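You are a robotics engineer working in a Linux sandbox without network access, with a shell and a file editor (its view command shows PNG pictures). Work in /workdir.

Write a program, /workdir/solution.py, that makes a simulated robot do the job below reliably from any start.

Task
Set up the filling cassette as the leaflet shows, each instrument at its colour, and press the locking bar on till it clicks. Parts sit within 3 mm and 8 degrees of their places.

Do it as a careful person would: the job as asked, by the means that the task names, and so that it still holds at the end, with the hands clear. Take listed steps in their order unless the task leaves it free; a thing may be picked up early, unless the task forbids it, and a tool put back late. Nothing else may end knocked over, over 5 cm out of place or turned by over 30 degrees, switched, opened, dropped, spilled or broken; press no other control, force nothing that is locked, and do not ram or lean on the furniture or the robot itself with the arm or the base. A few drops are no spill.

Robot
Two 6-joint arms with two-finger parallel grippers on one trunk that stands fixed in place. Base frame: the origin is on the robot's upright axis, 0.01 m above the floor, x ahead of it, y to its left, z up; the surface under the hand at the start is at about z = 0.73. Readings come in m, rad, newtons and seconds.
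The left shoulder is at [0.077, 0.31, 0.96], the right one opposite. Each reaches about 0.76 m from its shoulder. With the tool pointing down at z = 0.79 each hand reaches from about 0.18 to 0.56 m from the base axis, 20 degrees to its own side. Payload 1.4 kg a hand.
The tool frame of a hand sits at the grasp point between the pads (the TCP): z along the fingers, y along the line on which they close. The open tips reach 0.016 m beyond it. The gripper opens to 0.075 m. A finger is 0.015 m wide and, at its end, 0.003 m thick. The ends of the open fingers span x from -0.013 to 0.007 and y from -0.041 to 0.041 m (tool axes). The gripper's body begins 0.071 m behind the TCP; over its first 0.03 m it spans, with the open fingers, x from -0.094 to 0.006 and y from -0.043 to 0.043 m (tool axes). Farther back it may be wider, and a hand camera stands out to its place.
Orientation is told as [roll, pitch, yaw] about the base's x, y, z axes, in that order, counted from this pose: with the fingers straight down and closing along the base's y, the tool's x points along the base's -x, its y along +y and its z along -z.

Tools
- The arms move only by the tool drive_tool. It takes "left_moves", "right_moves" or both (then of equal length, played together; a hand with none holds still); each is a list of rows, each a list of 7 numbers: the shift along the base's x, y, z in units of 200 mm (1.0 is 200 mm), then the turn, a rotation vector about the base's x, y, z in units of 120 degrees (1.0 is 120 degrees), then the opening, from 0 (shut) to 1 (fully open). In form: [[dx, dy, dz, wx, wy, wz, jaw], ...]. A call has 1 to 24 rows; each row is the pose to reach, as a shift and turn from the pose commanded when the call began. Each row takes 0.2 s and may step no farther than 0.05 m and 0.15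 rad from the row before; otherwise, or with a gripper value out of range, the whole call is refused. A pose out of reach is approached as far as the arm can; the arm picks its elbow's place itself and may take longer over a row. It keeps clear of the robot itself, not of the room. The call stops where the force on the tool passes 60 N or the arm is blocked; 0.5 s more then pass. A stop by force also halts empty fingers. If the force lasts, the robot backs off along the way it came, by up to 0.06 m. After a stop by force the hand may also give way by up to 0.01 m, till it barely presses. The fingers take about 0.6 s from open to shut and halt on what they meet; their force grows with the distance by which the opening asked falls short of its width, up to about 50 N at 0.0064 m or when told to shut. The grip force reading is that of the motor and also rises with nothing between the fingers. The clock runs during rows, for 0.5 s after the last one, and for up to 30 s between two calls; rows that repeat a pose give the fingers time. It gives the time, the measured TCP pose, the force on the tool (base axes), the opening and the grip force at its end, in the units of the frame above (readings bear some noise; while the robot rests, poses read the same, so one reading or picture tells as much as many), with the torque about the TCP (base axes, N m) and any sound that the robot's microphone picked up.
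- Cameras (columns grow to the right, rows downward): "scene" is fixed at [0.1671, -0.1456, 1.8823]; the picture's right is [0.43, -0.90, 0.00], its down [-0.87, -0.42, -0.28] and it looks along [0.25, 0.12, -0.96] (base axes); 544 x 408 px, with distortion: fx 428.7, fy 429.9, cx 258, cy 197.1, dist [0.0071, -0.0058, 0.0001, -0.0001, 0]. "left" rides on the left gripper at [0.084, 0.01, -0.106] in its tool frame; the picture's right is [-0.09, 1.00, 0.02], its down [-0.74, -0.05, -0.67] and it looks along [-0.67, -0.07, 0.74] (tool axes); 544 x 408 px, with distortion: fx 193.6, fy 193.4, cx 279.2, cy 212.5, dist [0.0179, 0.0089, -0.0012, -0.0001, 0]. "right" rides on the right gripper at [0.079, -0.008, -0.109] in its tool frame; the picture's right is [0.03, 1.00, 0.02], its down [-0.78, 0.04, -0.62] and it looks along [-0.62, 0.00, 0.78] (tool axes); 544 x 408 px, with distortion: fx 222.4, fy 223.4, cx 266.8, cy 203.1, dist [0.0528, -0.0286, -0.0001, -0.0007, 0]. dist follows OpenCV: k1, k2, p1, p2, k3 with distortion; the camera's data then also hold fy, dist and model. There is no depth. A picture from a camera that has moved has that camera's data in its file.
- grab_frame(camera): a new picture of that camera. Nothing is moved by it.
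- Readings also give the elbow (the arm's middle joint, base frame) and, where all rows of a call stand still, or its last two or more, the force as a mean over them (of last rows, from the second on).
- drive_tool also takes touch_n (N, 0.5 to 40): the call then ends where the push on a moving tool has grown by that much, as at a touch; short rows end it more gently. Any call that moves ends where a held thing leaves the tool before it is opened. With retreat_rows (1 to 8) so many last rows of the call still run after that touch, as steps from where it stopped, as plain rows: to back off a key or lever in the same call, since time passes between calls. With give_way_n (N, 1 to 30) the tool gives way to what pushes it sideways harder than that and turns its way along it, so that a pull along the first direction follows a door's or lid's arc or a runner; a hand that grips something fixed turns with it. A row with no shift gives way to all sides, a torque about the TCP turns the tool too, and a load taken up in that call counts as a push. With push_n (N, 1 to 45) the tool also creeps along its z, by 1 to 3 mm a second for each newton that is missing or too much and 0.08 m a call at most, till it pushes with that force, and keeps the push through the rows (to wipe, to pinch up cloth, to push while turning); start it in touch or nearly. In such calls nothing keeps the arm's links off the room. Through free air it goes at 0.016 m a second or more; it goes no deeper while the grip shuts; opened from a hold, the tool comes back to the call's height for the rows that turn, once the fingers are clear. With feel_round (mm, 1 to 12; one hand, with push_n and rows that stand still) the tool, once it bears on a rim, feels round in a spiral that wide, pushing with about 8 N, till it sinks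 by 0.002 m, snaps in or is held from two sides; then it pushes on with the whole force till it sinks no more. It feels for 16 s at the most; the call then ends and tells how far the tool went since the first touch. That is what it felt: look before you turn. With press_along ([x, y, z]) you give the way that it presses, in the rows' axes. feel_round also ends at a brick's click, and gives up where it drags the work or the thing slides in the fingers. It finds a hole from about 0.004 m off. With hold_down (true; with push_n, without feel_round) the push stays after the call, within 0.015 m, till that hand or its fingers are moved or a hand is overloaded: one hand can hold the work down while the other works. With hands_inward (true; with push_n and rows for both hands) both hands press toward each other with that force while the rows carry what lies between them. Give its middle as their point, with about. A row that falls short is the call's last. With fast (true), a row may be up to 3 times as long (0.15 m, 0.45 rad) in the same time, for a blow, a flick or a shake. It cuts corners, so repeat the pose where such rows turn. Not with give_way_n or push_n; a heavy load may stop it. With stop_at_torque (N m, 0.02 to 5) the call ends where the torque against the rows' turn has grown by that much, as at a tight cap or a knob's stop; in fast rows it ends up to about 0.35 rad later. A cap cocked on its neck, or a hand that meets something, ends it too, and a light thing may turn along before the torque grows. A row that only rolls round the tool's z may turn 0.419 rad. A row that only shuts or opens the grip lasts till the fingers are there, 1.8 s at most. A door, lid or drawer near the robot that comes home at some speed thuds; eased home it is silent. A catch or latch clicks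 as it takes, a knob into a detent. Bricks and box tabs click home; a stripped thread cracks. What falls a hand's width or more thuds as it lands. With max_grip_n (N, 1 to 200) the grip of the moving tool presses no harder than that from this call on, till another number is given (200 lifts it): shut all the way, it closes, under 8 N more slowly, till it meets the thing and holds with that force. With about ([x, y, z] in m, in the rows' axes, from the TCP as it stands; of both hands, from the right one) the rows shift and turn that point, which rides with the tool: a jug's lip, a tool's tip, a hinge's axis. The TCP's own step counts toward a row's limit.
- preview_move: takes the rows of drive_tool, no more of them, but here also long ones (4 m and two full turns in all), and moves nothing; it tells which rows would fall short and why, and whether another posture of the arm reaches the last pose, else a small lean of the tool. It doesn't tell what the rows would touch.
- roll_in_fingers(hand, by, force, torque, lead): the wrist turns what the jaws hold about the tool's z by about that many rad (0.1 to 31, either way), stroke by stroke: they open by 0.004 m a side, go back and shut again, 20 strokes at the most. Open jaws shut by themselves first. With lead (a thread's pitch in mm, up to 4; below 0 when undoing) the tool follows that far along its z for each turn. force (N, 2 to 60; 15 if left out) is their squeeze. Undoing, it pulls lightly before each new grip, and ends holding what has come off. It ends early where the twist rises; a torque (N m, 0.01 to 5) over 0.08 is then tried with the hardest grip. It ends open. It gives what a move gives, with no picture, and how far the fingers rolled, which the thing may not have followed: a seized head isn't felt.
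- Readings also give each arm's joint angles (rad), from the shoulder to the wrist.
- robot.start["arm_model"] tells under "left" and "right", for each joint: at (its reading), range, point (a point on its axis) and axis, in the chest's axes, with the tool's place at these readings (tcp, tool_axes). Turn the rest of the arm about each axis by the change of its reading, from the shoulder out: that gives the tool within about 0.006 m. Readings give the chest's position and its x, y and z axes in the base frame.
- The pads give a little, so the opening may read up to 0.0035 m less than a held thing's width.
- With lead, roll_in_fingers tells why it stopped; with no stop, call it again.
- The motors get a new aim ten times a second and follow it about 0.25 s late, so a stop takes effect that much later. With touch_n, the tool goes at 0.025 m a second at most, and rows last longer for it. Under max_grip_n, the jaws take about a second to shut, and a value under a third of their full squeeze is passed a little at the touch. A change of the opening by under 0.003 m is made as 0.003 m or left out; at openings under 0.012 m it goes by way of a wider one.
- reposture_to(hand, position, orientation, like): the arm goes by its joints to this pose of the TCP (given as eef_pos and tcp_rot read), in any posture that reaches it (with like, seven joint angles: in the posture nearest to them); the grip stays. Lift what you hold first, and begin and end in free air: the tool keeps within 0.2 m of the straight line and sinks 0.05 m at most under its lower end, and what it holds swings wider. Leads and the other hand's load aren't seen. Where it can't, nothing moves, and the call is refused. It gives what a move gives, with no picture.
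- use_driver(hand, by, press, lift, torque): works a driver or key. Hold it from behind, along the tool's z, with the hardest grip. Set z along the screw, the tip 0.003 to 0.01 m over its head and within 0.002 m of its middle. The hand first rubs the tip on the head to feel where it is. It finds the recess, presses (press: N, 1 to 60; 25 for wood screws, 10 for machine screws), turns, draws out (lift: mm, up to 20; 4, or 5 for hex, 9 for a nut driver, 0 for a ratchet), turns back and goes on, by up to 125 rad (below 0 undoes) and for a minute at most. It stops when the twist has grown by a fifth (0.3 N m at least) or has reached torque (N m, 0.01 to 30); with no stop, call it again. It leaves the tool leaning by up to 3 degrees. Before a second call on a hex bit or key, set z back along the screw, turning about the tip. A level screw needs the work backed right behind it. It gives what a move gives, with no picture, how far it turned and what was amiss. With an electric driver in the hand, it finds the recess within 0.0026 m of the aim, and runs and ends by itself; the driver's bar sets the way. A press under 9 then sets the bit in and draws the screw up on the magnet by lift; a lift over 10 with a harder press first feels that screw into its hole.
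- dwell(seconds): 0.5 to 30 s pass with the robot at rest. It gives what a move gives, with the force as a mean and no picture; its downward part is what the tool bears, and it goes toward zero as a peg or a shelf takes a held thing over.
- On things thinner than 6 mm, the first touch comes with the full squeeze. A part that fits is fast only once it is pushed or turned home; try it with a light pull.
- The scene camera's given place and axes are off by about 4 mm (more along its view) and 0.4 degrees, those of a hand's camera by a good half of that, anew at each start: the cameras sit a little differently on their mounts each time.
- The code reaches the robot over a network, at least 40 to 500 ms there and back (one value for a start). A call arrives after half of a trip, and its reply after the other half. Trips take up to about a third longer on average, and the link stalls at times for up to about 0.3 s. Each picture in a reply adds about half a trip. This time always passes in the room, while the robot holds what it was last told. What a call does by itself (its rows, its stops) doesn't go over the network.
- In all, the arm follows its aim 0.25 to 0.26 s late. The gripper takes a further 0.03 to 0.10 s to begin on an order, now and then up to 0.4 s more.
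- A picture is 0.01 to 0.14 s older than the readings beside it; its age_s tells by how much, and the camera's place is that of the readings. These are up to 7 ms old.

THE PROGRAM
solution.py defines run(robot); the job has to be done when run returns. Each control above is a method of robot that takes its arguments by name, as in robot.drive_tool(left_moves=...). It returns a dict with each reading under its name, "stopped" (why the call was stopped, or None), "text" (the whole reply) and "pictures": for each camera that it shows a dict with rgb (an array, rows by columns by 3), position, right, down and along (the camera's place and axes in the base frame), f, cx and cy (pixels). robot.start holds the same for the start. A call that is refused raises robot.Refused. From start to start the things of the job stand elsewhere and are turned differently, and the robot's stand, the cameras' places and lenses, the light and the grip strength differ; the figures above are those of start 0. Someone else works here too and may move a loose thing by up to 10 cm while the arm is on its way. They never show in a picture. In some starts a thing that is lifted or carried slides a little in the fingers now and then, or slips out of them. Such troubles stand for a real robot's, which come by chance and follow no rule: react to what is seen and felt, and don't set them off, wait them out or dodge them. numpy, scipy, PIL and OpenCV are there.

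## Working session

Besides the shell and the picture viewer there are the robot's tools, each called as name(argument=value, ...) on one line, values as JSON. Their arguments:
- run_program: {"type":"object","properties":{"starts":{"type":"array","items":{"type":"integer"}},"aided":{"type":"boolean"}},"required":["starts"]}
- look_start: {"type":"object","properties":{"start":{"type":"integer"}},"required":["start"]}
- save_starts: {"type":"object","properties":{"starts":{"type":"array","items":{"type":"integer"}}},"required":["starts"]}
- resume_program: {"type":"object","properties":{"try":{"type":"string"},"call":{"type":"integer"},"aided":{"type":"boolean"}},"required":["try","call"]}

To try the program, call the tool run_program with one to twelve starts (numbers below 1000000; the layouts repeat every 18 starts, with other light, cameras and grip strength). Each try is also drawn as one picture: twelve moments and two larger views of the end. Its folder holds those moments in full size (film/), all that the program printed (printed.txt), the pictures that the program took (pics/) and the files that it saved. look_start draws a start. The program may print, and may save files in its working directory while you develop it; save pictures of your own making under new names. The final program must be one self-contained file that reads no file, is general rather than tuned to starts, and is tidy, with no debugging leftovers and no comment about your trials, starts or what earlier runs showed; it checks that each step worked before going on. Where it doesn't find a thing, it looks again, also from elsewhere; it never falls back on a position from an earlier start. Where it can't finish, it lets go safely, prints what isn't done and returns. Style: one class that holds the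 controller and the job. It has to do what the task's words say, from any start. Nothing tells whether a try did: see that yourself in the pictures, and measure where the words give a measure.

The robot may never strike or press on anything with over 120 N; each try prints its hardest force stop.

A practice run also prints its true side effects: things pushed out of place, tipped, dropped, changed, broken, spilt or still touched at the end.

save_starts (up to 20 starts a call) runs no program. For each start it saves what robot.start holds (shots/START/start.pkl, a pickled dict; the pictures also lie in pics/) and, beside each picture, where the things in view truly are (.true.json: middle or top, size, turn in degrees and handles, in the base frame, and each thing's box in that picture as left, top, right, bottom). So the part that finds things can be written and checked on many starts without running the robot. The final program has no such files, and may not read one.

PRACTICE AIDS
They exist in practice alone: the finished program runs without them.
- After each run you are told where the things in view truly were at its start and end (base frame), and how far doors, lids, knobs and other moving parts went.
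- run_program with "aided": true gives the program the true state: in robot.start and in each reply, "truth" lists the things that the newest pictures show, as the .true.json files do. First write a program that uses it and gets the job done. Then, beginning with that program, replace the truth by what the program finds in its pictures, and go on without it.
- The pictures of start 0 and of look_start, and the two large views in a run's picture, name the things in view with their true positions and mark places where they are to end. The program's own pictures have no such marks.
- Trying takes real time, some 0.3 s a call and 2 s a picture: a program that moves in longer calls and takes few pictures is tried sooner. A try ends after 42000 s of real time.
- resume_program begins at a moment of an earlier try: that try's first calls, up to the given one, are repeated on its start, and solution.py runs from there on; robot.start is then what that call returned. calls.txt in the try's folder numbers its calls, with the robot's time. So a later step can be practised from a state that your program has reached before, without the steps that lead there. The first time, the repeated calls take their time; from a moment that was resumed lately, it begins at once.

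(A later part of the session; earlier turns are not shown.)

```bash
cd /workdir && cat src/2a_vis.py src/2b_parts.py | head -330
```

```text
# ---------------------------------------------------------------- pictures

def project(view, points):
    """Pixels of points given in the base frame."""
    X = apply(inv(view.camera), points)
    x, y = np.moveaxis(X[..., :2] / np.maximum(X[..., 2:], 1e-3), -1, 0)
    k1, k2, p1, p2, k3 = view.dist
    r = np.minimum(x * x + y * y, 3.5)
    gain = 1 + r * (k1 + r * (k2 + r * k3))
    return np.stack([view.K[0, 0] * (x * gain + 2 * p1 * x * y + p2 * (r + 2 * x * x)) + view.K[0, 2],
                     view.K[1, 1] * (y * gain + p1 * (r + 2 * y * y) + 2 * p2 * x * y) + view.K[1, 2]], -1)


def sample(image, pixels):
    """Interpolated values at pixels (..., 2); zero outside of the picture."""
    if not pixels.size:
        return np.zeros(pixels.shape[:-1] + image.shape[2:], np.float32)
    grid = np.clip(pixels, -50, 5000).astype(np.float32).reshape(-1, pixels.shape[-2], 2)
    return cv2.remap(image, grid, None, cv2.INTER_LINEAR).reshape(pixels.shape[:-1] + image.shape[2:])


def blur(image, sigma):
    return cv2.GaussianBlur(image, (0, 0), sigma)


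def brightness(view, points):
    return np.log(sample(view.rgb.mean(-1), project(view, points)) + 25)


def plane_grid(xs, ys, z=0.0):
    x, y = np.meshgrid(xs, ys)
    return np.stack([x, y, np.full_like(x, z, dtype=float)], -1)


def cover(view, hulls, margin):
    """Mask of the pixels that convex bodies hide."""
    mask = np.zeros(view.rgb.shape[:2], np.uint8)
    for hull in hulls:
        if apply(inv(view.camera), hull)[:, 2].min() > 0.005:
            outline = cv2.convexHull(np.round(np.clip(project(view, hull), -3000, 3000) * 8).astype(np.int32))
            cv2.fillConvexPoly(mask, outline, 1, shift=3)
    disc = cv2.getStructuringElement(cv2.MORPH_ELLIPSE, (2 * margin + 1, 2 * margin + 1))
    return cv2.dilate(mask, disc).astype(np.float32)


def likeness(view, colour):
    """From 0 to 1: how much each pixel looks like this colour. "line" stands for thin dark lines."""
    if colour not in view.maps:
        rgb = blur(view.rgb, 0.6)
        a, b = rgb[..., 0] - 0.5 * (rgb[..., 1] + rgb[..., 2]), 0.866 * (rgb[..., 1] - rgb[..., 2])
        saturation = np.hypot(a, b) / (rgb.max(-1) + 12)
        light = np.log(view.rgb.mean(-1) + 15)
        if colour in HUES:
            hue, width, usual = HUES[colour]
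            off = wrap(np.arctan2(b, a) - np.radians(hue)) / np.radians(width)
            result = np.clip((saturation / usual + view.glare - 0.5) / 0.4, 0, 1) * np.exp(-0.25 * np.square(off * off))
        else:
            if colour == "line":
                contrast = 2.5 * cv2.morphologyEx(light, cv2.MORPH_BLACKHAT, np.ones((5, 5)))
            elif colour == "black":
                contrast = 1.2 * (cv2.blur(light, (41, 41)) - light) + 0.2
            else:
                contrast = 1.5 * (light - cv2.blur(light, (41, 41))) + 0.35
            result = np.clip(contrast, 0, 1) * np.clip((0.24 - saturation) / 0.12, 0, 1)
        view.maps[colour] = result.astype(np.float32)
    return view.maps[colour]


def peak_offset(before, at, after):
    return 0.5 * (before - after) / np.minimum(before + after - 2 * at, -1e-9)


def finger_tips(views):
    """Where the camera, as it is said to sit, sees the middle between the open finger tips."""
    view = views[0]
    image = np.percentile([v.rgb.max(-1) for v in views], 70, axis=0).astype(np.float32)
    tips = []
    for side in (-1, 1):
        grid = plane_grid(side * FINGER_TIP[1] + np.arange(-14, 14, 0.1) * MM, np.arange(36, -4, -0.1) * MM,
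                          FINGER_TIP[0])[..., [2, 0, 1]]
        patch = sample(image, project(view, apply(view.tool, grid)))
        dark, bright = np.percentile(patch[-60:], 10), np.median(patch[:150])
        labels = cv2.connectedComponents((patch < (dark + bright) / 2).astype(np.uint8))[1]
        if bright < dark + 25 or not labels[-1].any():
            return None
        rows, columns = np.nonzero(labels == np.bincount(labels[-1][labels[-1] > 0]).argmax())
        tips.append(grid[rows.min(), int(round(columns[rows < rows.min() + 12].mean()))])
    eye = (inv(view.tool) @ view.camera)[:3, 3]
    middle = eye + ((tips[0] + tips[1]) / 2 - eye) * 2 * FINGER_TIP[1] / (tips[1][1] - tips[0][1])
    return middle if abs(tips[0][2] - tips[1][2]) < 2 * MM else None


# ---------------------------------------------------------------- finding the cassette

def patch_maps(view):
    return [likeness(view, colour) for colour in COLOURS[:6]]


def patch_score(view, T, unit, free):
    """About the number of colour patches that show where this pose of the cassette puts them."""
    probes = np.array([(x, y, 0) for x in (-6.5, 6.5, -13, 13) for y in (-3, 3)])
    signs = np.repeat([0.25, -0.25], 4)
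    total = 0.0
    for image, centres in zip(patch_maps(view), PATCHES):
        pixels = project(view, apply(T, (centres[:, None] + probes) * unit))
        total += np.maximum((sample(image, pixels) * sample(free, pixels)) @ signs, 0).sum()
    return total


def cassette_candidates(view, height, unit):
    """Poses on the table at which the rows of colour patches may lie, best first."""
    cell = 0.004
    grid = plane_grid(np.arange(0.15, 0.85, cell), np.arange(-0.6, 0.6, cell), height)
    pixels = project(view, grid)
    maps = [sample(m * view.free, pixels) for m in patch_maps(view)]
    maps = [np.clip(blur(m, 2) - 2.5 * blur(m, 6), 0, 0.2) for m in maps]
    found = []
    for yaw in range(0, 360, 5):
        for stretch in (0.88, 1.0, 1.12):
            total = 0
            for image, centres in zip(maps, PATCHES):
                for x, y, _ in apply(turn("z", yaw), centres) * unit * stretch / cell:
                    total = total + np.roll(image, (-round(y), -round(x)), (0, 1))
            found.append((total.max(), yaw, grid.reshape(-1, 3)[total.argmax()]))
    kept = []
    for _, yaw, place in sorted(found, key=lambda f: -f[0]):
        T = pose(place) @ turn("z", yaw)
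        if all(norm(difference(T, other) * [1, 1, 1, 0, 0, 0.1]) > 0.03 for other in kept):
            kept.append(T)
    return kept[:3]


def align_patches(view, T, unit):
    """Random search for the pose near T that lays the patches on their colours."""
    rng = np.random.default_rng(0)
    spread = np.array([0.01] * 3 + [0.04] * 3)
    points = apply(inv(view.camera) @ T, PATCHES.reshape(-1, 3) * unit)
    tries = rng.normal(size=(6000, 6)) * spread
    for sigma in (6, 5, 4, 3, 3, 3, 3):
        moved = points @ Rotation.from_rotvec(-tries[:, 3:]).as_matrix() + tries[:, None, :3]
        pixels = project(view, apply(view.camera, moved))
        score = sum(sample(blur(m, sigma) - blur(m, 3 * sigma), pixels[:, 2 * i:2 * i + 2]).sum(1)
                    for i, m in enumerate(patch_maps(view)))
        best = tries[np.argsort(0.02 * ((tries / spread) ** 2).sum(1) - score)[:60]]
        jitter = rng.multivariate_normal(np.zeros(6), np.cov(best.T) / 2, 3000)
        tries = np.vstack([best, best[rng.integers(60, size=3000)] + jitter])
    return view.camera @ twist(tries[0]) @ inv(view.camera) @ T


def match_slots(view, T, unit, free):
    """The floor's slots that are found near their expected places, and their pixels."""
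    pixels = project(view, apply(T, plane_grid(np.arange(-299.5, 300), np.arange(-159.5, 160)) * unit / 2))
    floor = np.log(sample(view.rgb.mean(-1), pixels) + 10)
    usable = cv2.erode(sample(free, pixels), np.ones((33, 13))) > 0.99
    x, y = np.meshgrid(np.arange(-9, 10) / 2, np.arange(-19, 20) / 2)
    template = np.clip((np.hypot(x, np.maximum(abs(y) - 5, 0)) - 1.9) / 1.5, -0.5, 0.5).astype(np.float32)
    match = cv2.matchTemplate(floor, template, cv2.TM_CCOEFF_NORMED)
    slots, seen = [], []
    for slot in SLOTS:
        u, v = int(2 * slot[0] + 300), int(2 * slot[1] + 160)
        w = match[v - 35:v - 2, u - 19:u + 2]
        a, b = np.unravel_index(w.argmax(), w.shape)
        if usable[v, u] and w[a, b] > 0.75 and 0 < a < 32 and 0 < b < 20:
            shift = [b - 10 + peak_offset(*w[a, b - 1:b + 2]), a - 16 + peak_offset(*w[a - 1:a + 2, b]), 0]
            slots.append(slot)
            seen.append(slot + np.array(shift) / 2)
    if len(slots) < 12:
        return None
    slots, seen = np.array(slots), np.array(seen)
    shifts = seen - slots
    agree = norm(shifts[:, None] - shifts, axis=-1) < 4
    keep = agree[agree.sum(1).argmax()]
    return slots[keep] * unit, project(view, apply(T, seen[keep] * unit))


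def lock_slots(view, T, unit, free, scales):
    """Refines the cassette's pose on its slots; gives it with the number of slots that fit."""
    for scale in scales:
        found = match_slots(view, T, unit, free)
        if found is None:
            return T, 0
        slots, pixels = found
        fit = least_squares(lambda v: np.r_[(project(view, apply(T @ twist(v), slots)) - pixels).ravel(), 10 * v],
                            np.zeros(6), loss="cauchy", f_scale=scale, x_scale=0.01, max_nfev=15)
        T = T @ twist(fit.x)
    return T, int((norm(fit.fun[:-6].reshape(-1, 2), axis=1) < 0.5).sum())


def fit_cassette(view, guess, unit, free):
    """The cassette's pose near a guess, or None. The patches tell which slot is which."""
    T, count = lock_slots(view, guess, unit, free, (1.5, 0.6))
    if count < 12:
        return None
    options = [T @ pose([x * unit, y * unit, 0]) for x in (0, -10, 10, -20, 20) for y in (0, -20, 20)]
    scores = [patch_score(view, option, unit, free) for option in options]
    best = np.argmax([s - 30 * norm(difference(o, guess)[:3]) for s, o in zip(scores, options)])
    T, count = lock_slots(view, options[best], unit, free, (0.25,))
    return T if count >= 14 and scores[best] > 0.9 and T[2, 2] > 0.98 else None


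def search_cassette(view, guess, unit, free):
    """The cassette's pose near the guess or, failing that, anywhere on the table; or None."""
    T = fit_cassette(view, align_patches(view, guess, unit), unit, free)
    if T is not None and patch_score(view, T, unit, free) > 2.5:
        return T
    for candidate in cassette_candidates(view, guess[2, 3], unit):
        T = fit_cassette(view, align_patches(view, candidate, unit), unit, free)
        if T is not None and patch_score(view, T, unit, free) > 2.5:
            return T
    return None


# ---------------------------------------------------------------- finding parts

def hidden(shape, eye, points):
    """Whether the body lies between the eye and each point, all in the body's frame."""
    result = np.zeros(len(points), bool)
    for planes in shape.planes:
        near, far = points @ planes[:, :3].T + planes[:, 3] + 0.15, planes[:, :3] @ eye + planes[:, 3]
        crossing = near / (near - far + 1e-9)
        enter = np.where(near > 0, np.where(far > 0, 2, crossing), 0).max(1)
        leave = np.where((near <= 0) & (far > 0), crossing, 1).min(1)
        result |= enter < leave
    return result


def outline(view, shape, T, unit, others):
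    """The points on a body's edges that the camera sees. Normals point out of the body's colour."""
    sight = apply(inv(T), view.camera[:3, 3]) / unit - shape.points
    sight /= norm(sight, axis=1, keepdims=True)
    left, right = (sight * shape.left).sum(1), (sight * shape.right).sum(1)
    bend = (shape.left * shape.right).sum(1)
    border = np.where(bend > 0.99995, left > 0.35, (left > 0) != (right > 0))
    index = np.flatnonzero(border | ((bend < 0.75) & (np.minimum(left, right) > 0.12)))
    index = index[~hidden(shape, apply(inv(T), view.camera[:3, 3]) / unit, shape.points[index])]
    points = apply(T, shape.points[index] * unit)
    pixels = project(view, points)
    along = project(view, points + shape.steps[index] @ T[:3, :3].T * unit) - pixels
    lengths = norm(along, axis=1) + 1e-6
    normals = along[:, ::-1] * [-1, 1] * (np.where(left[index] > 0, 1, -1) / lengths)[:, None]
    seen = (sample(view.free, pixels[:, None] + normals[:, None] * [[-2], [2]]).min(1) > 0.99)
    seen &= apply(inv(view.camera), points)[:, 2] > 0.02
    for other in others:
        if norm(other.pose[:3, 3] - T[:3, 3]) < 0.17:
            back = inv(other.pose)
            seen &= ~hidden(other.kind.shape, apply(back, view.camera[:3, 3]) / unit, apply(back, points) / unit)
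    return Record(points=points[seen], pixels=pixels[seen], normals=normals[seen], border=border[index][seen],
                  drawn=bend[index][seen] > 0.99995, weights=np.minimum(lengths[seen] / 3, 1),
                  share=lengths[seen].sum() / (lengths.sum() + 1e-9))


def pixel_slopes(view, edges, frame, spread):
    """How the edge points' pixels move when the body makes each of the spread's moves."""
    moves = [frame @ twist(step) @ inv(frame) for step in spread * 0.01]
    return np.stack([project(view, apply(move, edges.points)) - edges.pixels for move in moves], -1) * 100


def gradients(image, sigma):
    smooth = blur(image, sigma)
    return cv2.Sobel(smooth, -1, 1, 0, ksize=1) / 2, cv2.Sobel(smooth, -1, 0, 1, ksize=1) / 2


def edge_tensor(view, sigma):
    """Strength and direction of the picture's edges, above their local mean."""
    if sigma not in view.maps:
        gx, gy = gradients(np.log(view.rgb + 25), 0.6)
        tensor = np.stack([(gx * gx).mean(-1), (gx * gy).mean(-1), (gy * gy).mean(-1)], -1)
        strength = np.sqrt(tensor[..., :1] + tensor[..., 2:])
        tensor *= view.free[..., None] / ((strength + 0.01) * (strength + 0.08))
        view.maps[sigma] = blur(tensor, 0.7 * sigma) - blur(tensor, 3 * sigma)
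    return view.maps[sigma]


def search_edges(view, edges, slopes, colour, start, width, sigma):
    """Random search for the move, in spreads, that lays the outline on the picture's edges and colour."""
    rng = np.random.default_rng(0)
    across = (slopes * edges.normals[..., None]).sum(1)
    leverage = (across @ inv(across.T * edges.weights @ across + 20 * np.eye(6)) * across).sum(1)
    importance = np.cumsum(edges.weights * (leverage + 1e-9) ** 0.7)
    chosen = np.searchsorted(importance, (np.arange(200) + 0.5) / 200 * importance[-1])
    nx, ny = edges.normals[chosen].T
    outward = -2.5 * sigma * edges.tinted[chosen]
    factors = np.stack([nx * nx, 2 * nx * ny, ny * ny], -1) * 2, np.stack([nx * outward, ny * outward], -1)
    images = edge_tensor(view, sigma), np.stack(gradients(likeness(view, colour), sigma), -1) * view.free[..., None]
    tries = rng.normal(size=(1500, 6)) @ width
    tries[0] = 0
    for _ in range(4):
        pixels = edges.pixels[chosen] + np.einsum("ijk,nk->nij", slopes[chosen], tries, optimize=True)
        score = sum(sample(image, pixels).reshape(len(tries), -1) @ factor.ravel() / len(chosen)
                    for image, factor in zip(images, factors))
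        best = tries[np.argsort(0.008 * ((start + tries) ** 2).sum(1) - score)[:25]]
        jitter = rng.multivariate_normal(np.zeros(6), np.cov(best.T) / 2, 500)
        tries = np.vstack([best, best[rng.integers(25, size=500)] + jitter])
    return tries[0]


def match_edges(view, edges):
    """For each edge point: how far along its normal the picture's edge lies, in pixels, and its strength."""
    steps = np.arange(-6, 7) / 2
    tangents = edges.normals[:, ::-1] * [1, -1]
    profile = sum(sample(view.rgb, (edges.pixels + side * tangents)[:, None] + steps[:, None] * edges.normals[:, None])
                  for side in (-1, 0, 1)) / 3
    slope = norm(profile[:, 2:] - profile[:, :-2], axis=-1) / (profile.mean((1, 2))[:, None] + 25)
    peaks = (slope[:, 1:-1] >= slope[:, :-2]) & (slope[:, 1:-1] > slope[:, 2:])
    best = (peaks * slope[:, 1:-1] * np.exp(-steps[2:-2] ** 2 / 3)).argmax(1)
    rows = np.arange(len(best))
    offsets = steps[best + 2] + peak_offset(slope[rows, best], slope[rows, best + 1], slope[rows, best + 2]) / 2
    strength = peaks[rows, best] * slope[rows, best + 1]
    return np.clip(offsets, -3, 3), strength ** 2 / (strength ** 2 + 0.1 ** 2)


def agreement(offsets, strength):
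    return strength * np.exp(-(offsets / 0.8) ** 2)


def solve_edges(edges, across, offsets, strength, start):
    """The move, in spreads, that fits the matched edges; the outline may also be a little fat or thin."""
    A, step = np.c_[across, 0.15 * edges.border], np.zeros(7)
    for scale in (1.0, 0.6, 0.4, 0.4):
        weights = edges.weights * strength / (1 + ((offsets - A @ step) / scale) ** 2) / 0.6 ** 2
        step = np.linalg.solve(A.T * weights @ A + np.eye(7), A.T * weights @ offsets - np.r_[start, 0])
    return step[:6]


def fit_part(view, part, guess, frame, spread, unit, others=()):
    """The part's pose near a guess, or None. The spread's six rows are the guess's likely errors in the frame."""
    total, width = np.zeros(6), np.eye(6)
    for sigma in (4, 2, 1, 0, 0, 0):
        T = frame @ twist(total @ spread) @ inv(frame) @ guess
```

```bash
cd /workdir && sed -n 120,366p src/2b_parts.py
```

```text
        edges = outline(view, part.kind.shape, T, unit, others)
        if edges.weights.sum() < 12:
            return None
        edges.tinted = edges.drawn if part.kind is HOLDER else edges.border
        slopes = pixel_slopes(view, edges, frame, spread)
        across = (slopes * edges.normals[..., None]).sum(1)
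        stiffness = across.T @ across / len(across)
        if not sigma:
            offsets, strength = match_edges(view, edges)
            total += solve_edges(edges, across, offsets, strength, total)
        elif np.trace(stiffness) > sigma ** 2:
            total += search_edges(view, edges, slopes, part.colour, total, width, sigma)
            width = np.linalg.cholesky(inv(np.eye(6) + stiffness / (0.4 * sigma) ** 2)).T
    inner, outer = sample(likeness(view, part.colour), edges.pixels + edges.normals * [[[-1]], [[1]]])
    if part.kind is HOLDER:
        wall = outline(view, PLAIN_WALL, T, unit, others)
        fill = 1 - (wall.weights @ match_edges(view, wall)[1] + 1) / (wall.weights.sum() + 8)
        tint = np.average((inner - outer) * edges.tinted, weights=edges.weights) / 2 + fill - 0.8
    else:
        body = cover(view, [apply(T, piece * unit) for piece in part.kind.shape.pieces], 0) * view.free
        body *= 1 - 3 * view.washed
        fill = (body * likeness(view, part.colour)).sum() / (body.sum() + 1)
        tint = np.average(inner - outer, weights=edges.weights * edges.tinted + 1e-9)
    washed = sample(view.washed, edges.pixels + edges.normals * [[[-1.5]], [[1.5]]]).max(0)
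    edge = np.average(washed + (1 - washed) * agreement(offsets, strength), weights=edges.weights)
    return Record(pose=frame @ twist(total @ spread) @ inv(frame) @ guess, edges=edges, share=edges.share,
                  edge=edge, tint=tint, fill=fill)


def track_cassette(view, guess, shift, unit, others):
    """The cassette's pose close to a guess, or None. As the slots repeat, patches and rims have to fit best there."""
    fit = fit_part(view, PATTERN, guess, view.tool, np.diag([shift] * 3 + [2.5 * shift] * 3), unit, others)
    if fit is None or fit.edge < 0.42:
        return None
    points = apply(inv(fit.pose), fit.edges.points) / unit
    unique = (points[:, 2] > 1) | (abs(points[:, 1]) > 70)
    points, normals, weights = points[unique], fit.edges.normals[unique], fit.edges.weights[unique]
    scores = []
    for step in box((0, -10, 10, -20, 20, -30, 30), (0, -20, 20), (0,)):
        edges = Record(pixels=project(view, apply(fit.pose, (points + step) * unit)), normals=normals)
        scores.append(weights @ agreement(*match_edges(view, edges)) / (weights.sum() + 5))
    as_expected = norm(difference(fit.pose, guess)[:2]) < 0.005
    least = min(0.18 + weights.sum() / 1500, 0.3) if as_expected else 0.3
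    return fit.pose if scores[0] + 0.04 * as_expected > max(least * (1 - view.glare), *scores[1:]) else None


def merit(fit):
    return fit.edge + fit.tint if fit else -1.0


def convincing(part, fit, ease=0.0):
    """Whether a fit shows the part's edges and its colour; the ease counts as so much more of its edges."""
    if fit is None:
        return False
    edge = fit.edge + ease
    if part.colour in HUES:
        return fit.fill > 0.2 and edge > 0.25 and fit.fill + edge + fit.tint > 1.05 - ease
    if part.kind is HOLDER:
        return edge > 0.28 and fit.fill + 0.4 * edge > 0.9 and edge + fit.tint > 0.42
    return edge > 0.36 and fit.tint > 0.07 - ease / 4 and edge + fit.tint > 0.52


def resting(kind, rest, unit):
    """The pose of a part that lies this way with its middle over the origin."""
    corners = apply(rest, kind.shape.corners) * unit
    middle = (corners.min(0) + corners.max(0)) / 2
    return pose(-np.r_[middle[:2], corners[:, 2].min()]) @ rest


def either_side(image, pixels, axis):
    return np.array([np.roll(image, side * pixels, axis) for side in (-1, 1)])


def blob_peaks(view, part, lying, middle, unit):
    """Scored poses around a place on a support at which a small part's colour shows."""
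    grid = plane_grid(*[np.arange(-110, 111) * 0.002] * 2) + middle
    colour = sample(likeness(view, part.colour) * view.free, project(view, grid + UP * 14 * unit))
    score = blur(colour, 5) - blur(colour, 15)
    for v, u in np.argwhere((score == cv2.dilate(score, np.ones((9, 9)))) & (score > max(0.1, score.max() / 2))):
        for yaw in range(0, 180, 30):
            yield score[v, u], pose(grid[v, u]) @ turn("z", yaw) @ lying


def stripe_peaks(view, part, lying, middle, unit):
    """The same for a long part. An instrument also shows by its flanks and its two rows of rings."""
    corners = apply(lying, part.kind.shape.corners * unit)
    length, width = (2 * corners.max(0)[:2] / MM).astype(int)
    grid = plane_grid(*[np.arange(-220, 221) * MM] * 2)
    layers = sample(np.stack([likeness(view, part.colour) * view.free, np.log(view.rgb.mean(-1) + 25)], -1),
                    project(view, grid + middle + UP * 0.55 * corners[:, 2].max()))
    for yaw in range(0, 180, 3):
        colour, light = cv2.split(cv2.warpAffine(layers, cv2.getRotationMatrix2D((220, 220), yaw, 1), (441, 441)))
        beside = either_side(cv2.blur(colour, (length, 3)), width // 2 + 3, 0).max(0)
        score = cv2.blur(colour, (length, width - 2)) - 0.5 * beside
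        if part.kind is HANDLE:
            rings, flanks = np.tanh(25 * np.abs(gradients(light, 0.5)))
            score += either_side(cv2.blur(flanks - rings, (length, 3)), width // 2, 0).min(0)
            score += either_side(cv2.blur(rings, (15, 5)), length // 4, 1).min(0) - cv2.blur(rings, (31, 5))
        peaks = (score == cv2.dilate(score, np.ones((15, 15)))) & (score > max(0.15, 0.7 * score.max()))
        for v, u in np.argwhere(peaks):
            yield score[v, u], pose(middle) @ turn("z", yaw) @ pose(grid[v, u]) @ lying


def edge_peaks(view, part, lying, middle, unit):
    """The same for bare steel. It shows by edges on its outline, by none across its wall, and lying by its shading."""
    shifts = plane_grid(*[np.arange(-10, 10) * 0.002] * 2).reshape(-1, 1, 3)
    slopes = np.stack(gradients(np.log(view.rgb.mean(-1) + 25), 0.8), -1) * view.free[..., None] / 0.03
    for tile in plane_grid(*[np.arange(-3, 4) * 0.04] * 2).reshape(-1, 3):
        for yaw in range(0, 1 if abs(lying[2, 2]) > 0.9 else 360, 18):
            T = pose(middle + tile) @ turn("z", yaw) @ lying
            score = 0
            for shape, sign in ((part.kind.shape, 1), (PLAIN_WALL, -1)):
                edges = outline(view, shape, T, unit, ())
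                (nx, ny), weights = edges.normals[::2].T, edges.weights[::2]
                pixels = project(view, edges.points[::2] + shifts)
                factors = np.c_[nx * nx - ny * ny / 2, 3 * nx * ny, ny * ny - nx * nx / 2]
                signs = sign * np.tanh(10 * np.maximum((sample(edge_tensor(view, 1.5), pixels) * factors).sum(-1), 0))
                if shape is PLAIN_WALL and abs(lying[2, 2]) < 0.9:
                    gx, gy = np.moveaxis(sample(slopes, pixels), -1, 0)
                    signs += 0.7 * (np.tanh(abs(gx * ny - gy * nx)) - np.tanh(abs(gx * nx + gy * ny)))
                score = score + signs @ weights / (weights.sum() + 5)
            if score.max() > 0.2:
                yield score.max(), pose(shifts[score.argmax(), 0]) @ T


def part_candidates(view, part, rest, middle, unit):
    """A few different poses at which a part may lie in this way around a place on a support, best first."""
    lying, kept, axis = resting(part.kind, rest, unit), [], 2 if len(part.turns) > 2 else 1
    reach = abs(part.kind.shape.corners).max(0) * unit * 0.5 + 0.008
    peaks = edge_peaks if part.kind is HOLDER else stripe_peaks if part.kind.long else blob_peaks
    for _, T in sorted(peaks(view, part, lying, middle, unit), key=lambda peak: -peak[0]):
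        twins = [other for other in kept if (abs((inv(other) @ T)[:3, 3]) < reach).all()
                 and (part.kind.long or abs(other[:3, axis] @ T[:3, axis]) > 0.9)]
        if not twins and len(kept) < (4 if part.kind.long else 9):
            kept.append(T)
    return kept if abs(rest[2, 2]) > 0.9 else kept + [T @ inv(lying) @ turn("z", 180) @ lying for T in kept]


def wall_light(view, T, unit, heights):
    """The brightness of the holder's wall at these heights, from side to side."""
    eye = apply(inv(T), view.camera[:3, 3])
    angles = np.arctan2(eye[1], eye[0]) + np.arcsin(np.linspace(-0.8, 0.8, 13))
    return brightness(view, apply(T, np.array([[rot(UP * a) @ [12, 0, z] for a in angles] for z in heights]) * unit))


def telltale(view, part, fit, unit):
    """How plainly a part without a hue shows its rings or, the holder, its round wall or white top; 1 is plain."""
    if part.kind is HOLDER:
        wall = wall_light(view, fit.pose, unit, np.arange(8, 27, 1.5))
        profile = np.median(wall, axis=0)
        shading = np.median(abs(np.diff(profile))) - 0.3 * abs(wall - profile).mean()
        shading /= 0.018 if abs(fit.pose[2, 2]) > 0.7 else 0.05
        middle, ring = brightness(view, apply(fit.pose, np.array([circle(3, 34.2), circle(8.3, 34.2)]) * unit))
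        top = (fit.pose[2, 2] > 0.7) * (np.percentile(middle - ring, 25) * (1 + 6 * view.glare) - 0.1) / 0.2
        return max(shading * (1 - 4 * view.glare), top, (fit.tint - fit.fill + 0.8) / 0.1, 0)
    eye = apply(inv(fit.pose), view.camera[:3, 3]) * [0, 1, 1]
    lines = np.array([[rot(ALONG * angle) @ eye * 5 / norm(eye) + np.outer(np.arange(18, 34, 0.5), side * ALONG)
                       for angle in (-0.5, 0, 0.5)] for side in (-1, 1)])
    power = abs(np.fft.rfft(brightness(view, apply(fit.pose, lines * unit)).mean(1))) ** 2
    return 2 * (power[:, 4] / (power[:, 2:].sum(1) + 0.02)).max()


def credit(view, part, fit, unit):
    """Above zero for a fit that is likelier the part than something that only looks like it."""
    if fit is None:
        return -0.3
    stance = (0.2 * (part.kind is HOLDER), 0.2, 0.1)[round(fit.pose[2, 2])]
    signs = 1 if part.colour in HUES else min(telltale(view, part, fit, unit), 1)
    doubt = (0.35 + 1.5 * view.glare) * (1 - signs)
    return merit(fit) + stance - doubt - (0.85 if part.colour in COLOURS[6:] else 0.65)


def mirror_lead(view, T, unit):
    """How much more a round, plain head shows at the +x end of the mirror's handle than at the other."""
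    strengths = []
    for x in (72.5, -72.5):
        points = apply(T, np.array([circle(radius, 0, x) for radius in np.arange(0.5, 13)]) * unit)
        seen = sample(view.free, project(view, points)).min(0) > 0.99
        if seen.mean() < 0.6:
            return 0.0
        steps = abs(np.diff(brightness(view, points), axis=0))[:, seen]
        strengths.append(np.median(steps[6:].max(0)) - 1.2 * np.median(steps[:6].max(0)))
    return strengths[0] - strengths[1]


def by_the_ends(view, part, T, unit):
    """A long part's pose, shifted so that its colour shows from end to end; a rail's by whole teeth."""
    step, heights = (26, (15,)) if part.kind is RAIL else (3, (2, 4))
    count, spare = round(2 * part.kind.shape.corners.max() / step), 80 // step
    starts = (np.arange(count + 2 * spare) - spare - count / 2) * step
    cells = np.array([box((x + 0.15 * step, x + 0.85 * step), (0,), heights) for x in starts])
    pixels = project(view, apply(T, cells * unit))
    shows = sample(likeness(view, part.colour) * view.free, pixels).max(1) - 0.3 * sample(view.free, pixels).min(1)
    shifts = np.arange(-spare, spare + 1)
    best = np.argmax(np.convolve(shows, np.ones(count), "valid") - 0.1 * abs(shifts))
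    return T @ pose(ALONG * step * unit * shifts[best])


def teeth_show(view, T, unit):
    """Whether light and shade alternate along what this pose takes for the rail's plain underside."""
    points = apply(T, np.outer(np.arange(-91, 91), ALONG).reshape(7, 26, 3) * unit)
    light = brightness(view, points)[sample(view.free, project(view, points)).min(1) > 0.99]
    return 2 * (np.ptp(light, axis=1) > 0.22).sum() > len(light)


def end_for_end(part, T, unit):
    return T @ pose(UP * part.kind.shape.corners.max() * unit) @ turn("x", 180)


def right_way_round(view, part, T, unit):
    """A round part's pose, turned end for end if the cup's dark mouth or the seam at the holder's foot says so."""
    if part.kind is HOLDER:
        depths = []
        for heights in (np.arange(1.5, 8, 0.5), np.arange(26.5, 33, 0.5)):
            light = wall_light(view, T, unit, heights).mean(1)
            depths.append((np.minimum(light[:-6], light[6:]) - light[3:-3]).max())
        wrong = abs(T[2, 2]) < 0.7 and depths[1] > max(depths[0], 0) + 0.015
    else:
        eye = apply(inv(T), view.camera[:3, 3]) / unit - UP * 14
        blue = cover(view, [apply(T, CUP.shape.corners * unit)], 0) * view.free * likeness(view, part.colour) > 0.5
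        pixels = project(view, apply(T, circle(5, 14 + np.copysign(14, eye[2])) * unit))
        if abs(eye[2]) - 14 < 0.22 * norm(eye) or blue.sum() < 30 or sample(view.free, pixels).min() < 0.99:
            return T
        shine = np.median(sample(view.rgb[..., 1], pixels)) / np.percentile(view.rgb[blue, 1], 90)
        view.shine = shine  #dev
        wrong = shine > 0.56 if eye[2] > 0 else shine < 0.46
    return end_for_end(part, T, unit) if wrong else T


def burs_show(view, T, unit):
    """How plainly the burs show where this pose of their stand puts them: as dark lines, and as marks on its top."""
    red, sight = np.log(view.rgb[..., 0] + 25), view.camera[:3, 3] - apply(T, UP * 24.5 * unit)
    aside = np.cross(T[:3, 2], sight)
    burs = apply(T, box((-5, 5), (-14, 0, 14), range(25, 38, 2)) * unit)
    left, bur, right = sample(red, project(view, burs + aside / norm(aside) * unit * [[[-2.5]], [[0]], [[2.5]]]))
    top = project(view, apply(T, box(range(-7, 8, 2), np.linspace(-17, 17, 33), (24.5,)) * unit))
    seen = sight @ T[:3, 2] > 0.2 * norm(sight) and sample(view.free, top).mean() > 0.9
    thirds = sample(red, top).reshape(8, 3, 11)
    marks = np.median((thirds[..., [0, -1]].min(-1) - thirds.min(-1)).mean(0))
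    return max(np.mean(np.minimum(left, right) - bur), 0) + seen * (marks - 0.04)


def by_the_burs(view, T, unit):
    """The bur stand's pose, turned so that its burs are on the face where they show."""
    middle = pose(UP * 12.4 * unit)
    poses = [T @ middle @ turn("y", angle) @ inv(middle) for angle in (0, 90, 180, 270)]
    return max(poses, key=lambda P: burs_show(view, P, unit) + 0.017 * (P is poses[0]) - (P[2, 2] < -0.7))
```

```bash
cd /workdir && cat src/3a_job.py
```

```text
# ---------------------------------------------------------------- the job

class CassetteJob:
    """The controller of both arms, and the job. A RuntimeError stands for a step that has to be tried anew."""

    def __init__(self, robot):
        self.robot = robot
        self.reply = robot.start
        self.unit = MM
        self.cassette = pose([0.45, -0.05, 0.745]) @ turn("z", -90)
        self.table = 0.74
        self.parts = make_parts()
        self.vacated = []
        self.astray = False
        self.dragged = []
        self.slack = 0
        self.clicked = False
        self.chance = np.random.default_rng(0)
        self.balance = {}
        self.whiteout = {camera: [] for camera in robot.start["pictures"]}
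        self.arms = {}
        for hand in HANDS:
            told = self.read(hand)
            mount = inv(told) @ self.camera_pose(robot.start["pictures"][hand])
            self.arms[hand] = Record(command=told, doubt=0.0, jaw=1.0, told_mount=mount, mount=mount,
                                     offsets=np.zeros(6), sag=np.zeros(6),
                                     held=None, hold=None, anchor=None, bias=None, lifted=False)

    # ------------------------------------------------------------ moving

    def read(self, hand):
        R = Rotation.from_euler("xyz", self.reply[hand + "_tcp_rot"]).as_matrix()
        return pose(self.reply[hand + "_eef_pos"], R) @ DOWN

    def gap(self, hand):
        return self.reply[hand + "_finger_gap"]

    def modelled(self, hand, told):
        """The true pose of the tool for a pose as the motors tell it."""
        arm, q = self.arms[hand], joints(hand, told)[0]
        bent = chain(hand, q + arm.offsets + arm.sag * gravity_torque(hand, q))[0]
        return nudged(told, difference(bent, chain(hand, q)[0]))

    def as_told(self, hand, true):
        told = true
        for _ in range(3):
            told = nudged(told, difference(true, self.modelled(hand, told)))
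        return told

    def tool(self, hand):
        return self.modelled(hand, self.read(hand))

    def drive(self, hand, poses, **options):
        """Plays commanded poses. A stop on the way is an error; the command is then about where the tool is."""
        arm = self.arms[hand]
        for first in range(0, len(poses), 24):
            batch = poses[first:first + 24]
            steps = [difference(T, arm.command) / ([0.2] * 3 + [np.radians(120)] * 3) for T in batch]
            rows = [[*map(float, step), float(arm.jaw)] for step in steps]
            self.reply = self.robot.drive_tool(**{hand + "_moves": rows}, **options)
            short = "out of reach" in self.reply["text"] and distance(self.read(hand), batch[-1], 0.15) > 0.012
            trouble = "a pose is out of reach" if short else self.reply["stopped"]
            arm.command, arm.doubt = (self.read(hand), 1.0) if trouble else (batch[-1], arm.doubt)
            self.clicked |= any(word in str(self.reply.get("heard")) for word in ("snap", "click"))
            if arm.held:
                arm.held.pose = self.tool(hand) @ arm.hold
            if trouble:
                raise RuntimeError(trouble)

    def move(self, hand, *targets, step=0.035):
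        """Takes the tool through true poses. A command in doubt is averaged from where such moves end."""
        arm = self.arms[hand]
        poses = [arm.command]
        for target in targets:
            poses += path(hand, poses[-1], self.as_told(hand, target), step)
        self.drive(hand, poses[1:] + poses[-1:] * 2)
        lag = difference(self.read(hand), arm.command)
        arm.doubt = 1.0 if distance(self.read(hand), arm.command, 0.15) > 0.009 else arm.doubt
        arm.command, arm.doubt = nudged(arm.command, arm.doubt * lag), arm.doubt / (1 + arm.doubt)

    def shift(self, hand, change, **options):
        """A short, slow move by a shift and turn from the commanded pose."""
        start, count = self.arms[hand].command, int(norm(change * [1, 1, 1, 0.1, 0.1, 0.1]) / 0.004) + 1
        self.drive(hand, [nudged(start, change * (k + 1) / count) for k in range(count)], **options)

    def steer(self, hand, target, share):
        """A short move to a true pose. The command leads by this share of what friction now holds the arm back."""
        command, limit = self.arms[hand].command, np.array([0.005] * 3 + [0.03] * 3)
        lead = np.clip(share * difference(command, self.read(hand)), -limit, limit)
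        self.shift(hand, difference(nudged(self.as_told(hand, target), lead), command))

    def settle(self, hand, target, tolerance):
        """Steers till the tool is within about the tolerance of a true pose."""
        for count in range(5):
            error = norm(difference(target, self.tool(hand)) * [1, 1, 0.5, 0.04, 0.04, 0.08])
            if error < tolerance * (1 + 0.2 * count):
                return
            self.steer(hand, target, 0.55 if error > 0.004 else 0.75)

    def sink(self, hand, target):
        self.steer(hand, raised(target, -MM), 0.45)

    def set_jaw(self, hand, gap, **options):
        arm = self.arms[hand]
        arm.jaw = np.clip(gap / JAW, 0, 1)
        self.drive(hand, [arm.command] * 2, **options)

    def travel(self, hand, target, height):
        """Up to the height at least, across, and down to the target."""
        self.move(hand, *[raised(T, max(height - T[2, 3], 0)) for T in (self.tool(hand), target)], target)

    def park(self, hand):
        target = pose([0.24, 0.48 * SIDE[hand], 0.96]) @ DOWN
        if norm(difference(target, self.tool(hand))[:3]) > 0.05:
            self.travel(hand, target, self.cassette[2, 3] + 0.1)

    def bring_in(self, hand, target):
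        """Takes an empty hand to a pose, with the other hand out of its way."""
        self.park(HANDS[hand == HANDS[0]])
        self.arms[hand].jaw = 1.0
        self.travel(hand, target, self.cassette[2, 3] + 0.09)

    # ------------------------------------------------------------ looking

    @staticmethod
    def camera_pose(picture):
        u, _, v = np.linalg.svd(np.array([picture["right"], picture["down"], picture["along"]], float).T)
        return pose(picture["position"], u @ v)

    def develop(self, view, rgb):
        """Balances a picture's colours. Glare tells how overexposed the camera is; its highlights are then spread."""
        self.whiteout[view.name].append((rgb.min(-1) > 245).mean())
        view.glare = float(np.clip(np.mean(self.whiteout[view.name][:8]) - 0.1, 0, 0.24))
        clipped = view.glare * np.clip((rgb - 228) / 24, 0, 1)
        view.rgb = (rgb + 300 * clipped) * self.balance.get(view.name, np.float32(1))
        view.washed = clipped.mean(-1)

    def look(self, camera):
        picture = self.robot.grab_frame(camera=camera)["pictures"][camera]
        K = np.array([[picture["f"], 0, picture["cx"]], [0, picture.get("fy", picture["f"]), picture["cy"]], [0, 0, 1]])
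        view = Record(name=camera, K=K, dist=np.array(picture.get("dist", np.zeros(5)), float), maps={},
                      camera=self.camera_pose(picture), free=np.ones(picture["rgb"].shape[:2], np.float32))
        self.develop(view, picture["rgb"].astype(np.float32))
        view.n = self.robot.n  #dev
        if camera in HANDS:
            arm = self.arms[camera]
            view.told = view.camera @ inv(arm.told_mount)
            view.tool = self.modelled(camera, view.told)
            view.camera = view.tool @ arm.mount
            view.free -= cover(view, [apply(view.tool, h) for h in gripper_hulls(self.gap(camera))], 2)
        return view

    def balance_colours(self, view, cassette):
        """Takes the cassette's steel floor for grey."""
        pixels = project(view, apply(cassette, (SLOTS + [5, 0, 0]) * self.unit))
        colours = sample(view.rgb, pixels)[sample(view.free, pixels) > 0.99]
        colours = colours[colours.max(1) < 235]
        if len(colours) > 20 and view.name not in self.balance:
            self.balance[view.name] = np.median(colours.mean(1, keepdims=True) / (colours + 1), axis=0)

    # ------------------------------------------------------------ calibrating

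    def find_cassette(self, hand):
        """Looks over the table from several places till the cassette is seen."""
        for y, z, yaw in ((0.1, 0.92, 0), (-0.03, 0.95, -20), (0.2, 0.9, -35), (0.3, 1.0, 0)):
            target = pose([0.4, y * SIDE[hand], z]) @ turn("z", yaw * SIDE[hand]) @ turn("y", -20) @ DOWN
            self.travel(hand, target, 0.88)
            view = self.look(hand)
            found = search_cassette(view, self.cassette, self.unit, view.free)
            if found is not None:
                self.balance_colours(view, found)
                return view, found
        raise RuntimeError("the cassette was not found")

    def survey_poses(self, hand, centre, count):
        """Reachable poses, as different as can be, from which the camera sees the cassette."""
        poses = []
        for yaw in range(-90, 91, 15):
            for pitch in (-30, -15, 0, 10):
                for roll in (-20, 0, 20):
                    for away in (0.2, 0.26, 0.32):
                        T = turn("z", yaw) @ turn("y", pitch) @ turn("x", roll) @ DOWN
                        poses.append(pose(centre) @ T @ pose(np.array([0.3, 0, -0.95]) * away - [0.08, 0, -0.11]))
        poses = np.array(poses)
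        q, margin = joints(hand, poses)
        good = (margin > 0.25) & (poses[:, 2, 3] > centre[2] + 0.09) & (poses[:, 0, 3] < centre[0] + 0.04)
        poses, q = poses[good], q[good] * [2, 1, 1, 1, 1.5, 0.6]
        chosen = [int(norm(q - q.mean(0), axis=1).argmax())]
        while len(chosen) < count:
            chosen.append(int(norm(q[:, None] - q[chosen], axis=2).min(1).argmax()))
        return poses[sorted(chosen, key=lambda i: q[i, 5])]

    def calibrate(self):
        """Finds the joints' offsets and sag, the cameras' mounts, and the cassette's pose and size."""
        sights, tips = {}, {}
        for hand, other in (HANDS[::-1], HANDS):
            self.park(other)
            sights[hand] = [self.find_cassette(hand)]
            self.cassette = self.levelled(sights[hand][0][1], self.cassette[2, 3])
            for target in self.survey_poses(hand, self.cassette[:3, 3], 7):
                self.move(hand, target)
                view = self.look(hand)
                found = search_cassette(view, sights[hand][-1][1], self.unit, view.free)
                if found is not None:
                    sights[hand].append((view, found))
            if len(sights[hand]) < 4:
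                raise RuntimeError("the cassette could not be seen well enough to calibrate the arms")
            tips[hand] = finger_tips([view for view, _ in sights[hand]])
        self.solve_calibration(sights, tips)

    @staticmethod
    def levelled(T, height):
        return pose([T[0, 3], T[1, 3], height], rot(UP * np.arctan2(T[1, 0], T[0, 0])))

    def solve_calibration(self, sights, tips):
        usual_sag = np.array([0, 0.5, 3, 7, 8, 0]) / 1000
        arm_spread = np.r_[[0.04] * 6, np.array([0.01, 1, 3, 3, 5, 0.01]) / 1000, [0.0025] * 3, [0.004] * 3]
        spread = np.r_[arm_spread, arm_spread, [0.05] * 3, 0.001, 0.001, 0.2, 0.05]
        data = {}
        for hand in HANDS:
            angles = [joints(hand, view.told)[0] for view, _ in sights[hand]]
            data[hand] = [(q, gravity_torque(hand, q), inv(found) @ view.camera)
                          for q, (view, found) in zip(angles, sights[hand])]

        def errors(x):
            v, out = x * spread, []
            for hand, own in zip(HANDS, v[:36].reshape(2, 18)):
                told_mount = self.arms[hand].told_mount
                mount = told_mount @ twist(own[12:])
                for q, torque, camera in data[hand]:
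                    seen = self.cassette @ twist(v[36:42]) @ pose(camera[:3, 3] * (1 + v[42]), camera[:3, :3])
                    model = chain(hand, q + own[:6] + (usual_sag + own[6:12]) * torque)[0]
                    error = difference(model, seen @ inv(mount)) / ([0.0006] * 3 + [0.002] * 3)
                    out.append(error / (1 + error @ error / 20) ** 0.25)
                if tips[hand] is not None:
                    out.append((apply(mount @ inv(told_mount), tips[hand]) - FINGER_TIP * [1, 0, 1])
                               / [0.0004, 0.00015, 0.0005])
            return np.concatenate(out + [x])

        v = least_squares(errors, np.zeros(len(spread)), max_nfev=30).x * spread
        for hand, own in zip(HANDS, v[:36].reshape(2, 18)):
            arm = self.arms[hand]
            arm.offsets, arm.sag, arm.mount = own[:6], usual_sag + own[6:12], arm.told_mount @ twist(own[12:])
        found = self.cassette @ twist(v[36:42])
        self.cassette = self.levelled(found, found[2, 3])
        self.unit *= 1 + v[42]
        self.table = self.cassette[2, 3] - FLOOR_HEIGHT * self.unit
```

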